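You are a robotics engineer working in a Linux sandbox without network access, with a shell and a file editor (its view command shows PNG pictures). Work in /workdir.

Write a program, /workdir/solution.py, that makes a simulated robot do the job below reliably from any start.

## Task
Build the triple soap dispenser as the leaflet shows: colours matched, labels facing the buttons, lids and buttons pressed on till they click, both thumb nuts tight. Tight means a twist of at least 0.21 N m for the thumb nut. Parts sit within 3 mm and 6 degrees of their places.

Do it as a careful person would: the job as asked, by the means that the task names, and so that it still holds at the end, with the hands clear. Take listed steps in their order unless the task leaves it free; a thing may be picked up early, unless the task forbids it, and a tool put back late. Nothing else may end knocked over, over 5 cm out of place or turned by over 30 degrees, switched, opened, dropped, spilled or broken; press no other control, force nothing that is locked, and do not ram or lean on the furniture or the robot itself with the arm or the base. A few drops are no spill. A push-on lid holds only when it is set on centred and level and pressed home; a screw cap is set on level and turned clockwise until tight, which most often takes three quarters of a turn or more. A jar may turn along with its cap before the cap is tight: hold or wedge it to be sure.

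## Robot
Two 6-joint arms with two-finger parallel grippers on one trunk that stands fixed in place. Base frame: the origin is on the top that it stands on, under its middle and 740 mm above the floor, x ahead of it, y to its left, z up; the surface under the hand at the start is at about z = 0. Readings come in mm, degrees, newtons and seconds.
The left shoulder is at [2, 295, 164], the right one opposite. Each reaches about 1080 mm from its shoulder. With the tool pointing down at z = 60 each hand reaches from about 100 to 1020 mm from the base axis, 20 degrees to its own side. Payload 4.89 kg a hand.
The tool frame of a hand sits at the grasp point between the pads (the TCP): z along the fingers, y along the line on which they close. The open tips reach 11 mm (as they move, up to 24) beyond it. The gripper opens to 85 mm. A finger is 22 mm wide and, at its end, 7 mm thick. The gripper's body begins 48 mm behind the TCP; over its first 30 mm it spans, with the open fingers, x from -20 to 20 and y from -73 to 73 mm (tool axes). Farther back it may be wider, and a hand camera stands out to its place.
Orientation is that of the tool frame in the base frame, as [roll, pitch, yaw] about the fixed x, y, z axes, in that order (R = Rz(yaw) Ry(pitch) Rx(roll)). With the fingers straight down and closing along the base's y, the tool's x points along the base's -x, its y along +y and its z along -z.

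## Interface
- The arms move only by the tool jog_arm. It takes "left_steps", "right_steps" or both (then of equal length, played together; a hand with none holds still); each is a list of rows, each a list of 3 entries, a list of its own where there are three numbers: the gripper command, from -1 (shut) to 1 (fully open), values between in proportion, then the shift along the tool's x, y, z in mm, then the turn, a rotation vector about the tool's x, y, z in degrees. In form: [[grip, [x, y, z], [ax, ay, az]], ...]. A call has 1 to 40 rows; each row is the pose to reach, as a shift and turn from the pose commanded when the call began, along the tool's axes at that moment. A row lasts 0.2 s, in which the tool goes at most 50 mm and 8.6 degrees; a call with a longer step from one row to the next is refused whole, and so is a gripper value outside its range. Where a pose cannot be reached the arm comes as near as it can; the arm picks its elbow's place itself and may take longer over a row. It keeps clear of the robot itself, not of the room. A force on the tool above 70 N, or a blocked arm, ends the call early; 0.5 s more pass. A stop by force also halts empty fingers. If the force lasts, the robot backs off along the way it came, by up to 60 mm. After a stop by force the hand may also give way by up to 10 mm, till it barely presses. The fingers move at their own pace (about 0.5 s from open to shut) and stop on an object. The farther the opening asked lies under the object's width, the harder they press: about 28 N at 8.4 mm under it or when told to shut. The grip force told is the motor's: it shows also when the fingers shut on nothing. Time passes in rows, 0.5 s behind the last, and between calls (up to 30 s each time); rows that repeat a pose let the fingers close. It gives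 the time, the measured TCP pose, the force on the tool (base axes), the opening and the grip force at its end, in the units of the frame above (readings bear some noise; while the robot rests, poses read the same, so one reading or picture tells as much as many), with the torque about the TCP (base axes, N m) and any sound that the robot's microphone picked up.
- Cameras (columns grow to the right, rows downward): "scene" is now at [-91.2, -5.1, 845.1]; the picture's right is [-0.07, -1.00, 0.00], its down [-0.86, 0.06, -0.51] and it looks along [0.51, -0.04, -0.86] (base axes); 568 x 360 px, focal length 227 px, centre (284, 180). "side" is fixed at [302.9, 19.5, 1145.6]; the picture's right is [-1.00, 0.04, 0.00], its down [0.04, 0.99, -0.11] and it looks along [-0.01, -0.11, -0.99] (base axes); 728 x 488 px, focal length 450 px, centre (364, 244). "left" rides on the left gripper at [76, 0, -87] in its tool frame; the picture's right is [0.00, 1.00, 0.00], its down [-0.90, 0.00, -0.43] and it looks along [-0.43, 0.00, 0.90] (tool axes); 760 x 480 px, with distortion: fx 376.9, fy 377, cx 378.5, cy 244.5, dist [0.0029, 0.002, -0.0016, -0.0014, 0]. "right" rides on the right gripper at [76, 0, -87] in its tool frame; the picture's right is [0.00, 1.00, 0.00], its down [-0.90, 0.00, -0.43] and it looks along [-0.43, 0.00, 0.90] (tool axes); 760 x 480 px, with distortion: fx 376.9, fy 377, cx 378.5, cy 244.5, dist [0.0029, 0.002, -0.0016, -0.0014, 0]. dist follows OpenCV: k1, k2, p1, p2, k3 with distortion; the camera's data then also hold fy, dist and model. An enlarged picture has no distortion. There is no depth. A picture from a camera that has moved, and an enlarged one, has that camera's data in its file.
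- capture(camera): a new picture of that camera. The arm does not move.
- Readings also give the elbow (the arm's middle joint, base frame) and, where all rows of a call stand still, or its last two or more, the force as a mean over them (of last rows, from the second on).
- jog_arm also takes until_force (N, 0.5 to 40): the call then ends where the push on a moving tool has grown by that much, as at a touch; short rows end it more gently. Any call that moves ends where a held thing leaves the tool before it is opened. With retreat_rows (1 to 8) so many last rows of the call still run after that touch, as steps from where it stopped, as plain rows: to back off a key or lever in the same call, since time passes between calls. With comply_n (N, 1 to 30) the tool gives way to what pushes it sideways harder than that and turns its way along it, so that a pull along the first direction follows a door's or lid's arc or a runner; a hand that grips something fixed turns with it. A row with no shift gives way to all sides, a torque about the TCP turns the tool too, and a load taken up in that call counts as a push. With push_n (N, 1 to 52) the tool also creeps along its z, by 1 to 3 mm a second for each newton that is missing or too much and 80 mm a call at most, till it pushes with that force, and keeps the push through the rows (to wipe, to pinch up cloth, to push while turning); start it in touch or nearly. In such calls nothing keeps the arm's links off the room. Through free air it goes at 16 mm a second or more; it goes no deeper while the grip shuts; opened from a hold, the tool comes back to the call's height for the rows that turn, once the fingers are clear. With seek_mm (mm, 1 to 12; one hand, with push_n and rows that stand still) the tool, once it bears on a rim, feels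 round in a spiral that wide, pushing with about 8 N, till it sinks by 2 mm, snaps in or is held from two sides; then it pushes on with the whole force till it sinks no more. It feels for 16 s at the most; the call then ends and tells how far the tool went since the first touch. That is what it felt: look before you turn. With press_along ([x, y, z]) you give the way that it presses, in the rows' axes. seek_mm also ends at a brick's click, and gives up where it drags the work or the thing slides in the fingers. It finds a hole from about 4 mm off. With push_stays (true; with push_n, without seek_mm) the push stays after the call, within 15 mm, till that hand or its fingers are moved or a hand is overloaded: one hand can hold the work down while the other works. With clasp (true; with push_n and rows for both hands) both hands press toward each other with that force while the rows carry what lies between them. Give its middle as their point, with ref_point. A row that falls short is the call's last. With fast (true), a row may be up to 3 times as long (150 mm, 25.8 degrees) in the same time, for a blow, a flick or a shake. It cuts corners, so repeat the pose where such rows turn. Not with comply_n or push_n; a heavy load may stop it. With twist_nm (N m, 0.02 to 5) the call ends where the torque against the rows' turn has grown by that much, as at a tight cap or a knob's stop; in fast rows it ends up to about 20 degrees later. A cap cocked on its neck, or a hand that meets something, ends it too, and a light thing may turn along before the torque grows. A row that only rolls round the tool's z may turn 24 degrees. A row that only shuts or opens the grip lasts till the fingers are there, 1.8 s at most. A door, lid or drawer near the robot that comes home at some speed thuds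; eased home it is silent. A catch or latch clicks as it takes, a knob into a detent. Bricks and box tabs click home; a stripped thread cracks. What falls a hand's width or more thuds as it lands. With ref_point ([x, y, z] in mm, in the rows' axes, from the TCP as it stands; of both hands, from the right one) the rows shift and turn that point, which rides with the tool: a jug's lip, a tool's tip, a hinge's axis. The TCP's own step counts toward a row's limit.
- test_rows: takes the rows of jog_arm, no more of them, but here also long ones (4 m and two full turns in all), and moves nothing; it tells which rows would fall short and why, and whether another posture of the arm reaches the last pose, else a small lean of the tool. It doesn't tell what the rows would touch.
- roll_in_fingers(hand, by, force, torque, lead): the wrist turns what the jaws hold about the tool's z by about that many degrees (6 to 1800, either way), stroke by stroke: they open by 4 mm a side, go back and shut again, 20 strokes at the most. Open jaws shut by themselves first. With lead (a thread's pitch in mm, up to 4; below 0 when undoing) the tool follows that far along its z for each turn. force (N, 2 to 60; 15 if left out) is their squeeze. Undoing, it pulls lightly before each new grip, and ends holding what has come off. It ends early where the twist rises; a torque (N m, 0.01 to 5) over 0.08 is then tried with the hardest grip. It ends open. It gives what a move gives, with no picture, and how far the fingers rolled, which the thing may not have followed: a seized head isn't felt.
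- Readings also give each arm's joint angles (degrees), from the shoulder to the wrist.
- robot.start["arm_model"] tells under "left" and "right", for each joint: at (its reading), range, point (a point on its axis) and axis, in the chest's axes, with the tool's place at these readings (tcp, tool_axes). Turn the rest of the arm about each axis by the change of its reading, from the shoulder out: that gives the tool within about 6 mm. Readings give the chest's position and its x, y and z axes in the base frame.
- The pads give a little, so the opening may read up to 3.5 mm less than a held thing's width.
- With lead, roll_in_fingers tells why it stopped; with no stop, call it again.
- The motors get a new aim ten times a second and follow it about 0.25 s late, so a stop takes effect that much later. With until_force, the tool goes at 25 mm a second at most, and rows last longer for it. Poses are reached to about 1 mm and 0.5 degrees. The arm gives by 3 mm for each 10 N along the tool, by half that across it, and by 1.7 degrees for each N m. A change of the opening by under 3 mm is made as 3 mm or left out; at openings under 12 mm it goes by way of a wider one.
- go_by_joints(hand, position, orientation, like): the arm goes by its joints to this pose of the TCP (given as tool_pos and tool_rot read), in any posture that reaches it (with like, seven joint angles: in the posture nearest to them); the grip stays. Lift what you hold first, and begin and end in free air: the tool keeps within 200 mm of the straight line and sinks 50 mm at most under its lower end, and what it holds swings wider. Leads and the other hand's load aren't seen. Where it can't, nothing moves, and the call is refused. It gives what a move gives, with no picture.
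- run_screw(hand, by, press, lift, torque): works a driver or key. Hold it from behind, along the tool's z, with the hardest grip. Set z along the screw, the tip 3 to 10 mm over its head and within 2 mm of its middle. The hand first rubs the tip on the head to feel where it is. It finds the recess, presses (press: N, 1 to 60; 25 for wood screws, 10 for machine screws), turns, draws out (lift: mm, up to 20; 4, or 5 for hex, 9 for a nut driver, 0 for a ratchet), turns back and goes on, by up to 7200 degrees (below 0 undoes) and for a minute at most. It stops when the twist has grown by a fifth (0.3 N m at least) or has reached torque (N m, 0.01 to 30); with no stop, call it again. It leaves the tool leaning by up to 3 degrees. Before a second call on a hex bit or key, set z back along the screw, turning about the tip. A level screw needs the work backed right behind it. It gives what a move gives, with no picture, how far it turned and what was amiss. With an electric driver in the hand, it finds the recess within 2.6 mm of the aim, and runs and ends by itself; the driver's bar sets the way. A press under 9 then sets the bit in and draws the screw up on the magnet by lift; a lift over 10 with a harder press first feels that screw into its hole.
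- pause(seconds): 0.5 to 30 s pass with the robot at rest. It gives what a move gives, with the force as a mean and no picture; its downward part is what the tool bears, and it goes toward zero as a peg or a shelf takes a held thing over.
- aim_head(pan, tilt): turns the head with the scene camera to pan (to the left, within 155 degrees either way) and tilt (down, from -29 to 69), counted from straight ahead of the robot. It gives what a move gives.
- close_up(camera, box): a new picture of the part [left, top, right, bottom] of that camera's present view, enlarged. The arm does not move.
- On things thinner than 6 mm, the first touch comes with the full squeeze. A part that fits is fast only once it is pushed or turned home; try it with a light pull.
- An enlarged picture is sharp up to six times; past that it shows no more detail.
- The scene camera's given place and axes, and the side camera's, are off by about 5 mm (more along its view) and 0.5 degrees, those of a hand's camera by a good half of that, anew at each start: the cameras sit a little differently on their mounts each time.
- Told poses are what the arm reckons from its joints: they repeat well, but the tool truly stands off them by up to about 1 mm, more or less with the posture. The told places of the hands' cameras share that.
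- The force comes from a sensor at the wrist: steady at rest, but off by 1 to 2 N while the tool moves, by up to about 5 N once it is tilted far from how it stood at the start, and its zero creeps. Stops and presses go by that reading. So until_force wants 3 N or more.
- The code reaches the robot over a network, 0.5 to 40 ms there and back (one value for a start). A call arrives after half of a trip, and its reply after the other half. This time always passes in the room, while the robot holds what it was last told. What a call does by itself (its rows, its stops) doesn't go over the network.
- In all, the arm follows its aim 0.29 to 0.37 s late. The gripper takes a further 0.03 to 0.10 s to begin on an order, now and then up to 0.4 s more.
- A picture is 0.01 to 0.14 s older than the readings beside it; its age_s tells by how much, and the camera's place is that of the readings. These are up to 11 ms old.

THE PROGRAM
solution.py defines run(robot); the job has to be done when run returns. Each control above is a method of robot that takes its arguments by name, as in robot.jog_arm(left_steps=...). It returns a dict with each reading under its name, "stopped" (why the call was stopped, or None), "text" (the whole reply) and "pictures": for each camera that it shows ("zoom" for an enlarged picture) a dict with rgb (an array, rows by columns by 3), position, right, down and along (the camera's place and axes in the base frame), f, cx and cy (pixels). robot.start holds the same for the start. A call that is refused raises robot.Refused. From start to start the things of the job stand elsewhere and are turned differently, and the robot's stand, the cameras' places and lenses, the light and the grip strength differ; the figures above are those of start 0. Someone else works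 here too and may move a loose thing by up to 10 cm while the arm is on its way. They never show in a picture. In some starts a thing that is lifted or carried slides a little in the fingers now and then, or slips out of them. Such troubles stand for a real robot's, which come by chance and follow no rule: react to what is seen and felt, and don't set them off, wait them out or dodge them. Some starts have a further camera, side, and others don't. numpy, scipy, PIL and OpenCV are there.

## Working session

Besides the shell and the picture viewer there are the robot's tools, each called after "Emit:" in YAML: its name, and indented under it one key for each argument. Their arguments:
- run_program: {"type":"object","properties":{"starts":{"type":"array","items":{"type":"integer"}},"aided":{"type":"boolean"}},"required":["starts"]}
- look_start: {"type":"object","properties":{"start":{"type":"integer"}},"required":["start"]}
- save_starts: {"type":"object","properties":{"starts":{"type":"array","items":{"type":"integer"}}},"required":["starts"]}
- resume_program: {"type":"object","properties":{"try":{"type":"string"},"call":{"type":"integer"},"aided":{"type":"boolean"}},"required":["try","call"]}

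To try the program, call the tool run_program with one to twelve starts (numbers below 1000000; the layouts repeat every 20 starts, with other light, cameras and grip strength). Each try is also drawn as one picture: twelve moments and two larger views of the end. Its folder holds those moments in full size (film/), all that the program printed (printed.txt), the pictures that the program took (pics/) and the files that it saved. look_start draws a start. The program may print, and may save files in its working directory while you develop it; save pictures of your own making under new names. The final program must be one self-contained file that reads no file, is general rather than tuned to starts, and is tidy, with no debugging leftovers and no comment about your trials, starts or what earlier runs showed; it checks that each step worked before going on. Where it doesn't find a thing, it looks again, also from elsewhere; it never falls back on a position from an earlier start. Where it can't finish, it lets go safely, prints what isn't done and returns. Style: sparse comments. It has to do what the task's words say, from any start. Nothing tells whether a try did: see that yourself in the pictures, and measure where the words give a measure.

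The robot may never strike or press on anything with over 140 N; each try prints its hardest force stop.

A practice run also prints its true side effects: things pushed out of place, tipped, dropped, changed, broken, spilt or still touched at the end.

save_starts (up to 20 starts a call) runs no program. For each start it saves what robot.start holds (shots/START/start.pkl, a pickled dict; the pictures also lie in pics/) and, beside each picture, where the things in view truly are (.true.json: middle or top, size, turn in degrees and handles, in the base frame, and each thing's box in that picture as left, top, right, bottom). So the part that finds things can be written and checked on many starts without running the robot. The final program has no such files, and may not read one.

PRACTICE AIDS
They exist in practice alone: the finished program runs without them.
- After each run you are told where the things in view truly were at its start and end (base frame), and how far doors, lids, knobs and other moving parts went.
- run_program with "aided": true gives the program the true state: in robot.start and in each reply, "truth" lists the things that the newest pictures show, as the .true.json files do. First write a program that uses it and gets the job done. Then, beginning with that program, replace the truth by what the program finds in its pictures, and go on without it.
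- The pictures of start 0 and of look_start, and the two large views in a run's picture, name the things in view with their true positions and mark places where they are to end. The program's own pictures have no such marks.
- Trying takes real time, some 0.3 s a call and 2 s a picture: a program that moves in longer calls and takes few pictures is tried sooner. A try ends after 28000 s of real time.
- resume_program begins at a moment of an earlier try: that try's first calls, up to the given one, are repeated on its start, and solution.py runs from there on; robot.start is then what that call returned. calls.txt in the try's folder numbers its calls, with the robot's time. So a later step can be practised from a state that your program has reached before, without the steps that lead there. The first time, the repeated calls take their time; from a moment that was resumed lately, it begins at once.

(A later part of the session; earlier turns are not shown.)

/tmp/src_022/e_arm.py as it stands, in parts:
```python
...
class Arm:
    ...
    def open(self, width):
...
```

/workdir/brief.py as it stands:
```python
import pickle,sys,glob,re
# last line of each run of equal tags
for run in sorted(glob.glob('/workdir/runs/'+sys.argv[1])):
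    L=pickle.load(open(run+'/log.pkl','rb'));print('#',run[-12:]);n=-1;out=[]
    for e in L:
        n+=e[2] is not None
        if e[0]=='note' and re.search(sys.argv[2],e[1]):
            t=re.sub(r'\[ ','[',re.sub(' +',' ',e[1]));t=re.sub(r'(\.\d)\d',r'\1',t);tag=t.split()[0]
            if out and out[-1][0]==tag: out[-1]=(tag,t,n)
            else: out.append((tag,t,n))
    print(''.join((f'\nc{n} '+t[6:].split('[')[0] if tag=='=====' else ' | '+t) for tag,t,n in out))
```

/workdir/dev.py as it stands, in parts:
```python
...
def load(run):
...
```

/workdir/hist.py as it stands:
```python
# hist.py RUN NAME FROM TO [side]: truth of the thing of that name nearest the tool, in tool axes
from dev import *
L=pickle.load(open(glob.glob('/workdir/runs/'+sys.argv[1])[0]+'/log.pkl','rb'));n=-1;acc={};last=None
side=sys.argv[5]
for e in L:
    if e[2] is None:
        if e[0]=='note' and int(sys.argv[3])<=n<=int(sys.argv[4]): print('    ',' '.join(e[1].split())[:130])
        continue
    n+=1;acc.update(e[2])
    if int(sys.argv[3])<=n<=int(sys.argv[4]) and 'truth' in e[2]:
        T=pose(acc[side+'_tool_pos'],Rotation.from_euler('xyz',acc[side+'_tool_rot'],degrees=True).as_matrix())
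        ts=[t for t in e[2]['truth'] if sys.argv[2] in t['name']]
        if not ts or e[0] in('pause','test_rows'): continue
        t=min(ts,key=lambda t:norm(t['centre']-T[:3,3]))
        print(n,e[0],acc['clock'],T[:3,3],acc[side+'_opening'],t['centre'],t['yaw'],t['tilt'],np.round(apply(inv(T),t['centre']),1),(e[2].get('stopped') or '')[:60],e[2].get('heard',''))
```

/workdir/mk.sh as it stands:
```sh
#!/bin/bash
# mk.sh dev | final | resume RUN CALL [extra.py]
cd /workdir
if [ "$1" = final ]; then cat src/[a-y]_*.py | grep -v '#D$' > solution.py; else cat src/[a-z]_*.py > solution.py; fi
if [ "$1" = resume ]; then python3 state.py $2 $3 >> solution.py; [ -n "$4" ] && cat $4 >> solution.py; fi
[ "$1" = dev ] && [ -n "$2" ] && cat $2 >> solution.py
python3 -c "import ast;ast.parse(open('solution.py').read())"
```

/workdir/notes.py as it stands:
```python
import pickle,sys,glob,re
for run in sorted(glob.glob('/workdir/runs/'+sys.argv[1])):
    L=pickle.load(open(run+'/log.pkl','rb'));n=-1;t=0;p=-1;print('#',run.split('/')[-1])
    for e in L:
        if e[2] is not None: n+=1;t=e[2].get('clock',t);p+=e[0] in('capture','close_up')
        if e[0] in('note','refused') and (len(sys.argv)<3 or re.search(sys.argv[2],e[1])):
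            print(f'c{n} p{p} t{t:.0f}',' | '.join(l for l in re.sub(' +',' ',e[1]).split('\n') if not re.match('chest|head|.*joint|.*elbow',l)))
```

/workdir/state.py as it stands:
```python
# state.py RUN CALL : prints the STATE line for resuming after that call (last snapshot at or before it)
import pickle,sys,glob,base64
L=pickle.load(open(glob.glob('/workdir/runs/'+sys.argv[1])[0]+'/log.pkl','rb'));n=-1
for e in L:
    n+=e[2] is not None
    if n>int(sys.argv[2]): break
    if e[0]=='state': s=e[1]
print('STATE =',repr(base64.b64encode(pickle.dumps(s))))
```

```bash
cd /workdir && cat slides.py; python3 slides.py '022*' | head -30; python3 slides.py '01[5-9]*' | head -50; ls runs | tr '\n' ' '; df -h /workdir | tail -1
```

```text
from dev import *
for run in runs(sys.argv[1]):
    L=pickle.load(open(f'runs/{run}/log.pkl','rb'));n=-1;acc={};kind=None;side=None;ref=None;out=[];seen={}
    for e in L:
        if e[0]=='note':
            w=e[1].split()
            if w[0]=='=====': kind=w[1]
            if w[0]=='plan': side=w[1]
            if w[0]=='grip': ref='new'
            if w[0] in('hover','TROUBLE','plan'): ref=None
        if e[2] is None and ref is not 'new': continue
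        if e[2] is not None: n+=1;acc.update(e[2])
        if ref is None: continue
        T=tool_of(acc,side);t=true_near(acc,kind,T[:3,3])
        if not t or norm(t['centre']-T[:3,3])>90: continue
        q=apply(inv(T),t['centre'])
        if not isinstance(ref,str) and (norm(q-ref[0])>1.9 or abs(t['tilt']-ref[1])>2): out.append(f"c{n} {kind} {np.round(q-ref[0],1)} tilt {ref[1]}>{t['tilt']}")
        ref=q,t['tilt']
    print(run,'; '.join(out))
022_start123 c281 tank [ 0.8 -0.5  5.4] tilt 0>0; c552 button [ 0.8  1.  -4.3] tilt 0>0; c553 button [-1.3 -0.5 -7. ] tilt 0>0
022_start125 c583 button [ 0.6  0.2 -6.2] tilt 0>0; c584 button [-1.5  0.7 -5.2] tilt 0>0
022_start126 c243 tank [-0.3 -0.3  3.7] tilt 0>1; c488 button [-2.2 -0.   2.1] tilt 0>1; c554 button [-0.2 -0.1 -5.1] tilt 0>0; c555 button [ 0.   0.2 -5.2] tilt 0>0
022_start127 c119 valve [ 0.7  0.  -0.1] tilt 1>14; c120 valve [-0.2 -0.7  0.7] tilt 14>1
022_start129 c529 button [ 0.3  0.3 -5.6] tilt 0>0; c530 button [-0.1 -0.4 -4.2] tilt 0>0
022_start130 c199 valve [ 0.4  0.2 -0.9] tilt 1>29; c200 valve [-0.5  0.3  0.4] tilt 29>1; c588 button [-0.8  0.6 -5.3] tilt 0>0; c589 button [ 1.3  1.  -4.1] tilt 0>0
015_start100 c238 tank [-0.1 -0.7 11.7] tilt 0>2
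015_start105 
015_start115 c235 tank [-0.1  2.2  0.4] tilt 0>0; c265 tank [ 0.1  2.4 -0. ] tilt 0>0; c502 button [-0.7 -1.1 -5.1] tilt 0>0; c503 button [ 0.2  0.1 -4.9] tilt 0>0; c537 bar [-0.   0.   2.3] tilt 0>3; c540 bar [-0.1 -0.4 -0.8] tilt 3>0
016_start101 
016_start102 c119 valve [-0.7  0.2  2. ] tilt 1>0; c324 tank [-0.  -0.4  4.3] tilt 0>1; c503 button [-0.4 -0.3 -0.1] tilt 0>3; c506 button [-1.9 -1.  46. ] tilt 0>0; c521 button [-0.3  0.9  3.7] tilt 0>1; c567 button [ 0.7  0.5 -5.3] tilt 0>0; c568 button [ 0.6 -0.2 -5.7] tilt 0>0; c602 bar [0.  0.6 4.8] tilt 0>4
016_start103 c32 nozzle [-0.1 -0.3 -2.4] tilt 0>0; c38 nozzle [0.  0.4 0.3] tilt 0>3; c118 valve [ 0.6 -0.8  1.9] tilt 1>1
016_start104 c500 button [ 0.9 -0.  -0.1] tilt 0>10
016_start106 c236 tank [-0.7  0.3  4.1] tilt 0>1; c523 button [ 0.7  0.3 -4.1] tilt 0>0; c524 button [-0.3  0.2 -4.9] tilt 0>0
016_start107 c542 button [-0.1  1.2 -5.2] tilt 0>0; c543 button [ 0.1 -0.1 -4.6] tilt 0>0; c570 bar [0.  0.4 2.7] tilt 0>3
016_start108 c541 button [ 0.4 -0.  -7.3] tilt 0>0; c542 button [-0.   0.1 -4.3] tilt 0>0
016_start109 
016_start110 c60 nozzle [ 0.2  0.4 -0.6] tilt 1>4; c465 button [0.2 0.2 2.4] tilt 0>0; c510 button [ 1.  -0.4 -4.2] tilt 0>0; c511 button [ 0.1  0.4 -5.9] tilt 0>0
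017_start105 c38 button [-0.1 -0.1 44.8] tilt 90>90; c62 button [-0.1  0.8 -0.5] tilt 90>3; c69 button [-37.6   0.1  25. ] tilt 0>0
018_start101 
018_start104 
018_start107 c160 valve [-0.3  0.4  2.1] tilt 1>0; c522 button [-0.5  0.   2.2] tilt 0>0; c608 button [-2.3 -0.1  0.1] tilt 0>0; c611 button [ 0.1 -0.  -4.7] tilt 0>0; c612 button [ 0.1 -0.  -6.2] tilt 0>0
018_start108 c293 tank [-0.7 -0.2 44.9] tilt 0>0; c314 tank [ 0.5 -0.5 45. ] tilt 0>0; c335 tank [ 0.2  0.2 44.6] tilt 0>0; c336 tank [-0.5 -1.7  1.7] tilt 0>0; c357 tank [ 0.3 -0.2 44.6] tilt 0>0; c378 tank [-0.3  0.2 45.3] tilt 0>0; c399 tank [-0.4  0.2 45.3] tilt 0>0; c420 tank [ 0.3  0.  44.8] tilt 0>0; c441 tank [ 0.3 -0.1 44.6] tilt 0>0; c462 tank [ 0.2  0.  45.1] tilt 0>0; c483 tank [ 0.5 -0.2 45.2] tilt 0>0
018_start109 c598 button [-0.2  0.1 -5.2] tilt 0>0; c599 button [-0.   0.  -4.8] tilt 0>0
018_start111 
019_start112 c205 valve [-0.1 -0.5 -0.5] tilt 0>8; c206 valve [ 0.6 -0.   0.9] tilt 8>0; c581 button [ 1.1 -0.8 -5.6] tilt 0>0; c582 button [-1.3  0.4 -5.2] tilt 0>0
019_start113 c570 button [ 0.3  2.3 -5.7] tilt 0>0; c571 button [ 0.2 -1.4 -4.9] tilt 0>0
019_start114 c161 valve [-0.4  0.3  2.6] tilt 1>0; c562 button [ 0.   0.3 -4.1] tilt 0>0; c563 button [-0.5 -0.3 -5.3] tilt 0>0
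019_start121 c558 button [ 0.3 -0.2 -4.4] tilt 0>0; c559 button [ 0.4  0.3 -5.2] tilt 0>0
019_start124 c553 button [ 1.1  1.4 -6.2] tilt 0>0; c554 button [-0.7 -1.3 -4. ] tilt 0>0
019_start128 c289 tank [-0.2 -1.1  2.9] tilt 0>1; c604 button [ 0.7  1.1 -6.2] tilt 0>0; c605 button [ 0.3 -0.2 -4.6] tilt 0>0
002_start0 003_start0 004_start10 005_start10 005_start11 005_start15 005_start2 005_start3 005_start8 006_start3 007_start2 007_start3 007_start8 008_start13 008_start16 008_start19 009_start13 010_start13 010_start33 010_start53 011_start13 012_start10 012_start13 012_start15 013_start10 014_start10 015_start100 015_start105 015_start115 016_start101 016_start102 016_start103 016_start104 016_start106 016_start107 016_start108 016_start109 016_start110 017_start105 018_start101 018_start104 018_start107 018_start108 018_start109 018_start111 019_start112 019_start113 019_start114 019_start121 019_start124 019_start128 020_start116 020_start117 020_start118 021_start119 021_start120 021_start122 022_start123 022_start125 022_start126 022_start127 022_start129 022_start130 023_start119 023_start120 023_start122 /dev/vda        252G  5.0G   77G   7% //workdir/slides.py:11: SyntaxWarning: "is not" with 'str' literal. Did you mean "!="?
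  if e[2] is None and ref is not 'new': continue
/workdir/slides.py:11: SyntaxWarning: "is not" with 'str' literal. Did you mean "!="?
  if e[2] is None and ref is not 'new': continue
```

```bash
cd /workdir && python3 hist.py 022_start130 valve 192 215 left; python3 notes.py 022_start130 | awk '{n=substr($1,2)+0} n>=195 && n<=203'|cut -c1-40
```

```text
192 jog_arm 296.6 [204.4 344.8  71.3] 22.0 [198.0, 347.0, 20.0] -95.0 0 [ 6.8  1.1 51.3]  
193 jog_arm 298.4 [204.5 344.7  47.6] 22.0 [198.0, 347.0, 20.0] -95.0 0 [ 0.5  1.2 28.4]  
194 jog_arm 299.8 [204.5 344.7  47.6] 12.4 [199.0, 348.0, 20.0] -95.0 1 [ 0.9 -0.2 28.3]  
     grip 12.40 [ 0.2 0.21 -0.66]
195 jog_arm 301.6 [204.4 344.3 108.3] 12.4 [198.0, 348.0, 80.0] -95.0 1 [ 0.2 -0.1 29.2]  
197 close_up 302.6 [204.4 344.3 108.1] 12.4 [198.0, 348.0, 80.0] -95.0 1 [ 0.2 -0.1 29.1]  
     held 0.82 [ 4.57 0.23 44.04] moved [-0.41 0.23 0.11] [-0. -0.09 -0. ]
199 jog_arm 311.0 [220.2 158.7 260.2] 12.4 [213.0, 160.0, 233.0] 94.0 29 [ 0.6  0.1 28.2]  
200 jog_arm 316.0 [235.1 -30.2 259.6] 12.4 [228.0, -32.0, 232.0] -55.0 1 [ 0.   0.4 28.6]  
202 capture 317.0 [235.1 -30.2 259.6] 12.4 [228.0, -32.0, 232.0] -55.0 1 [ 0.   0.4 28.6]  
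     frame False 0.77 [297.26 -16.63 -0.27] -169.07 moved [ 0.5 0.81 -0.32]
203 close_up 317.0 [235.1 -30.2 259.6] 12.4 [228.0, -32.0, 232.0] -55.0 1 [ 0.   0.4 28.6]  
     held 0.85 [ 4.52 0.22 44.09] moved [-0.05 -0.01 0.05] [ 0. -0.1 0. ]
204 jog_arm 321.1 [235.7 -29.2 151.3] 12.4 [229.0, -31.0, 124.0] -55.0 1 [ 0.3  0.4 28.2]  
206 close_up 322.1 [235.6 -29.1 151.4] 12.4 [229.0, -31.0, 124.0] -55.0 1 [ 0.4  0.6 28.2]  
     held 0.92 [ 4.49 0.23 44.14] moved [-0.04 0. 0.06] [ 0. -0.1 0. ]
     frame True 0.75 [297.33 -17.07 -0.06] -169.08 moved [ 0.07 -0.44 0.21]
207 jog_arm 325.5 [235.6 -29.  144.5] 12.4 [229.0, -30.0, 117.0] -55.0 1 [ 0.3 -0.2 28.3]  
208 jog_arm 326.3 [235.8 -29.  140.9] 12.4 [230.0, -31.0, 113.0] -55.0 1 [ 1.   0.9 28.5]  
     hover [ 0.62 -0.62 21.06] [-0.7 -0.2 -0.1]
209 jog_arm 328.0 [235.7 -29.3 134.9] 12.4 [230.0, -31.0, 107.0] -55.0 1 [ 1.1  0.6 28.5] stopped in row 6 (left hand): the force on the tool changed  
     touch 8.10 [ 0.2 -0.1 0.5]
210 jog_arm 328.8 [235.7 -29.3 134.8] 12.4 [230.0, -31.0, 107.0] -55.0 1 [ 1.1  0.6 28.4]  
     more 8.00 [-1.1 1.2 8.4] 1
211 jog_arm 329.7 [235.8 -29.6 134.5] 12.4 [230.0, -31.0, 107.0] -55.0 0 [ 1.2  0.4 28.1]  
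     more 7.70 [-2.3 2.6 16.6] 2
212 jog_arm 330.4 [235.8 -29.5 134.4] 12.4 [229.0, -31.0, 107.0] -55.0 1 [ 0.3  0.2 28.3]  
     more 7.60 [-1.6 0.5 20.9] 3
213 jog_arm 331.2 [234.9 -29.3 134.2] 12.4 [229.0, -31.0, 106.0] -55.0 2 [ 1.2  0.4 28.8]  
     more 7.40 [-0.9 -0.9 19.2] 0
214 jog_arm 332.0 [234.5 -29.5 133.7] 12.4 [229.0, -31.0, 106.0] -55.0 3 [ 1.6  0.4 28.2]  
     more 6.90 [-3.4 0.2 22.6] 1
215 jog_arm 332.8 [234.5 -29.7 133.3] 12.4 [228.0, -31.0, 106.0] -55.0 4 [ 0.6 -0.  28.1]  
     more 6.50 [-2.2 0. 20.2] 0
c197 p43 t303 held 0.82 [ 4.57 0.23 44.0
c202 p44 t317 frame False 0.77 [297.26 -
c203 p45 t317 held 0.85 [ 4.52 0.22 44.0
```

```bash
cd /workdir && python3 brief.py '022*' '=====|plan|hover|touch|down|top|home' | grep '^#\| valve' | sed 's/to tilt[^|]*//; s/\] \[[^]]*\]/]/g' | cut -c1-200
```

```text
# 022_start123
c106 valve None  | plan left 0.0 36.4 21.4 17.9 | hover [-0.5 0.3 20.9] | touch 5.9 [-0.1 -0.1 -0.3] | down [0.0 1.0 6.9] | top [0.4 0.2 6.5] 0.0 | home True 0.1
c145 valve None  | plan left 0.0 22.7 -1.1 56.3 | hover [-0.0 0.0 20.6] | touch 5.7 [-0.5 -0.2 0.5] | down [0.4 -0.1 7.0] | top [0.1 0.1 7.1] 0.0 | home True -0.9
c185 valve None  | plan left 15.0 22.7 11.6 31.1 | hover [-0.2 0.3 21.6] | touch 5.6 [-0.5 -0.2 0.1] | down [-0.3 0.9 8.2 ] | top [0.2 -0.2 7.8] 0.0 | home True 0.4
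# 022_start125
c110 valve None  | plan left 0.0 36.2 4.3 47.1 | hover [0.1 0.4 20.5] | touch 8.5 [-0.3 0.1 0.8] | down [-0.2 -0.4 6.7] | top [1.1 -0.2 6.5] 0.0 | home True -0.7
c153 valve None  | plan left 15.0 27.8 54.0 16.6 | hover [0.1 0.1 20.2] | touch 5.9 [0.9 1.1 0.7] | down [0.5 -0.2 6.7] | top [0.5 -1.1 6.5] 0.0 | home True -0.5
c193 valve None  | plan left 15.0 24.6 19.8 31.3 | hover [0.1 -0.1 20.9] | touch 5.3 [0.5 0. -0.3] | down [0.3 0.4 8.0] | top [0.8 0.1 8.1 ] 0.0 | home True -0.5
# 022_start126
c103 valve None  | plan left 15.0 29.5 53.5 20.2 | hover [-0.8 0.6 20.9] | touch 7.5 [-0.1 0.8 0.4] | down [-0.7 -0.0 8.3] | top [0.0 0.0 8.1] 0.0 | home True -0.1
c143 valve None  | plan left 15.0 22.2 -55.1 42.2 | hover [-0.2 -0.0 20.9] | touch 6.0 [-0.1 -0.4 -0.3] | down [0.6 -0.1 8.2] | top [0.6 -0.0 7.9] 0.0 | home True 0.7
c184 valve None  | plan left 15.0 22.3 19.3 27.3 | hover [0.0 0.2 22.7] | touch 7.9 [0.2 -0.3 0.8] | down [0.1 0.5 7.5] | top [0.1 -0.2 7.5] 0.0 | home True -1.0
# 022_start127
c103 valve None  | plan left 15.0 29.9 -146.6 17.8 | hover [0.3 -0.6 21.0] | touch 7.1 [0.4 -0.2 -0.1] | down [-0.4 0.0 7.3 ] | top [0.5 -0.1 7.4] 0.0 | home True -0.5
c146 valve None  | plan left 15.0 21.6 20.3 26.2 | hover [-0.0 -0.1 20.9] | touch 7.0 [0.4 0.4 0.3] | down [0.1 -0.7 7.8] | top [0.4 -0.2 8.0] 0.0 | home True 0.8
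c189 valve None  | plan left 15.0 22.1 -54.5 47.8 | hover [0.0 0.1 20.8] | touch 7.7 [0.3 0.4 0.4] | down [0.4 0.5 7.5] | top [0.7 -0.0 7.7 ] 0.0 | home True -0.9
# 022_start129
c103 valve None  | plan left 15.0 21.2 -2.4 65.6 | hover [0.6 0.2 21.4] | touch 5.1 [-0.3 0. -0.1] | down [0.9 -0.2 7. ] | top [0.5 -0.4 7.2] 0.0 | home True -0.5
c142 valve None  | plan left 0.0 29.8 25.9 12.0 | hover [0.3 -0.6 20.4 ] | touch 5.3 [0.3 0.1 -0.5] | down [1.0 -0.7 6.2] | top [0.0 -0.3 6.5] 0.0 | home True 0.2
c183 valve None  | plan left 0.0 34.2 -11.8 22.4 | hover [-0.8 -0.8 20.2] | touch 5.2 [-0.3 0.3 -0.3] | down [-0.2 -0.6 6.7] | top [0.9 -0.2 7.3] 0.0 | home True 0.9
# 022_start130
c104 valve None  | plan left 25.0 25.5 39.8 22.5 | hover [-0.4 -0.0 20.2] | touch 7.6 [-0.1 0. 0.6] | down [0.3 0.3 7.8] | top [0.6 0.6 7.8] 0.0 | home True -0.9
c144 valve None  | plan left 15.0 20.5 24.4 33.0 | hover [0.3 0.0 21.0] | touch 5.3 [0. 0.3 0.6] | down [0.6 -0.6 7.8] | top [0.8 0.0 7.8] 0.0 | home True -1.1
c183 valve None  | plan left 15.0 32.7 -143.3 21.5 | hover [0.6 -0.6 21.0] | touch 8.1 [0.2 -0.1 0.5] | down [-1.1 0.0 7.7] | top [0.2 -0.6 8.2] 0.0 | home True 0.5
```

```bash
cd /workdir && cat > t6.py <<'EOF'
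import pickle,glob,sys,re
for run in sorted(glob.glob('/workdir/runs/'+sys.argv[1])):
    L=pickle.load(open(run+'/log.pkl','rb'));on=False;s=''
    for e in L:
        if e[0]!='note': continue
        w=e[1].replace('[',' ').replace(']',' ').split()
        if w[0]=='=====':
            if s: print(run[-3:],s)
            on=w[1]==sys.argv[2];s=''
        if on and w[0]=='more': s+=f'{float(w[1]):.0f}/{float(w[4]):.0f} '
        if on and w[0]=='top': s+='| '
        if on and w[0]=='press': s+=f'{float(w[1]):.0f}/{float(w[2]):.0f} '
    if s: print(run[-3:],s)
EOF
python3 t6.py '022*' valve
```

```text
123 6/7 4/8 3/10 -0/12 | 6/7 6/14 3/13 0/13 
123 6/8 4/9 2/13 0/16 | 7/7 7/13 5/17 1/15 -1/16 
123 6/7 4/10 3/14 1/16 | 8/8 8/15 6/17 4/19 0/17 
125 8/8 8/15 8/20 7/21 3/9 2/13 -0/16 | 6/7 6/14 5/15 2/16 -1/18 
125 6/8 4/9 2/12 -0/14 | 6/7 6/14 3/13 -1/14 
125 5/4 4/9 3/14 1/16 | 8/8 8/14 5/14 2/14 -0/15 
126 7/7 4/8 3/12 1/14 | 8/7 8/14 5/14 3/14 -0/14 
126 6/4 4/10 3/14 1/18 | 8/8 8/14 6/17 4/18 1/18 
126 8/8 8/15 3/8 1/12 | 7/7 6/10 3/10 -0/10 -1/15 
127 6/4 5/8 4/11 2/12 0/15 | 7/7 7/14 4/15 2/15 -1/16 
127 6/5 6/10 4/13 2/16 1/19 | 8/7 8/14 7/19 3/18 1/17 
127 6/4 5/8 3/12 1/14 | 8/8 7/13 4/13 2/14 -1/16 
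129 4/5 2/7 -0/9 | 7/7 5/9 2/9 -0/11 -1/16 
129 5/6 3/8 2/11 -1/12 | 6/7 6/13 3/13 0/13 
129 5/5 4/8 2/12 -0/14 | 7/7 7/14 5/13 1/14 
130 7/8 7/15 3/10 1/15 | 8/6 7/13 5/13 2/14 -1/13 
130 5/6 3/9 1/11 | 8/8 7/13 4/12 0/12 -1/15 
130 8/8 8/17 8/21 7/19 7/23 6/20 3/12 1/15 | 8/8 8/15 7/17 3/17 1/17 
```

```bash
cd /workdir && ./mk.sh dev && cp -r src /tmp/src_024
```

```text
(no output)
```

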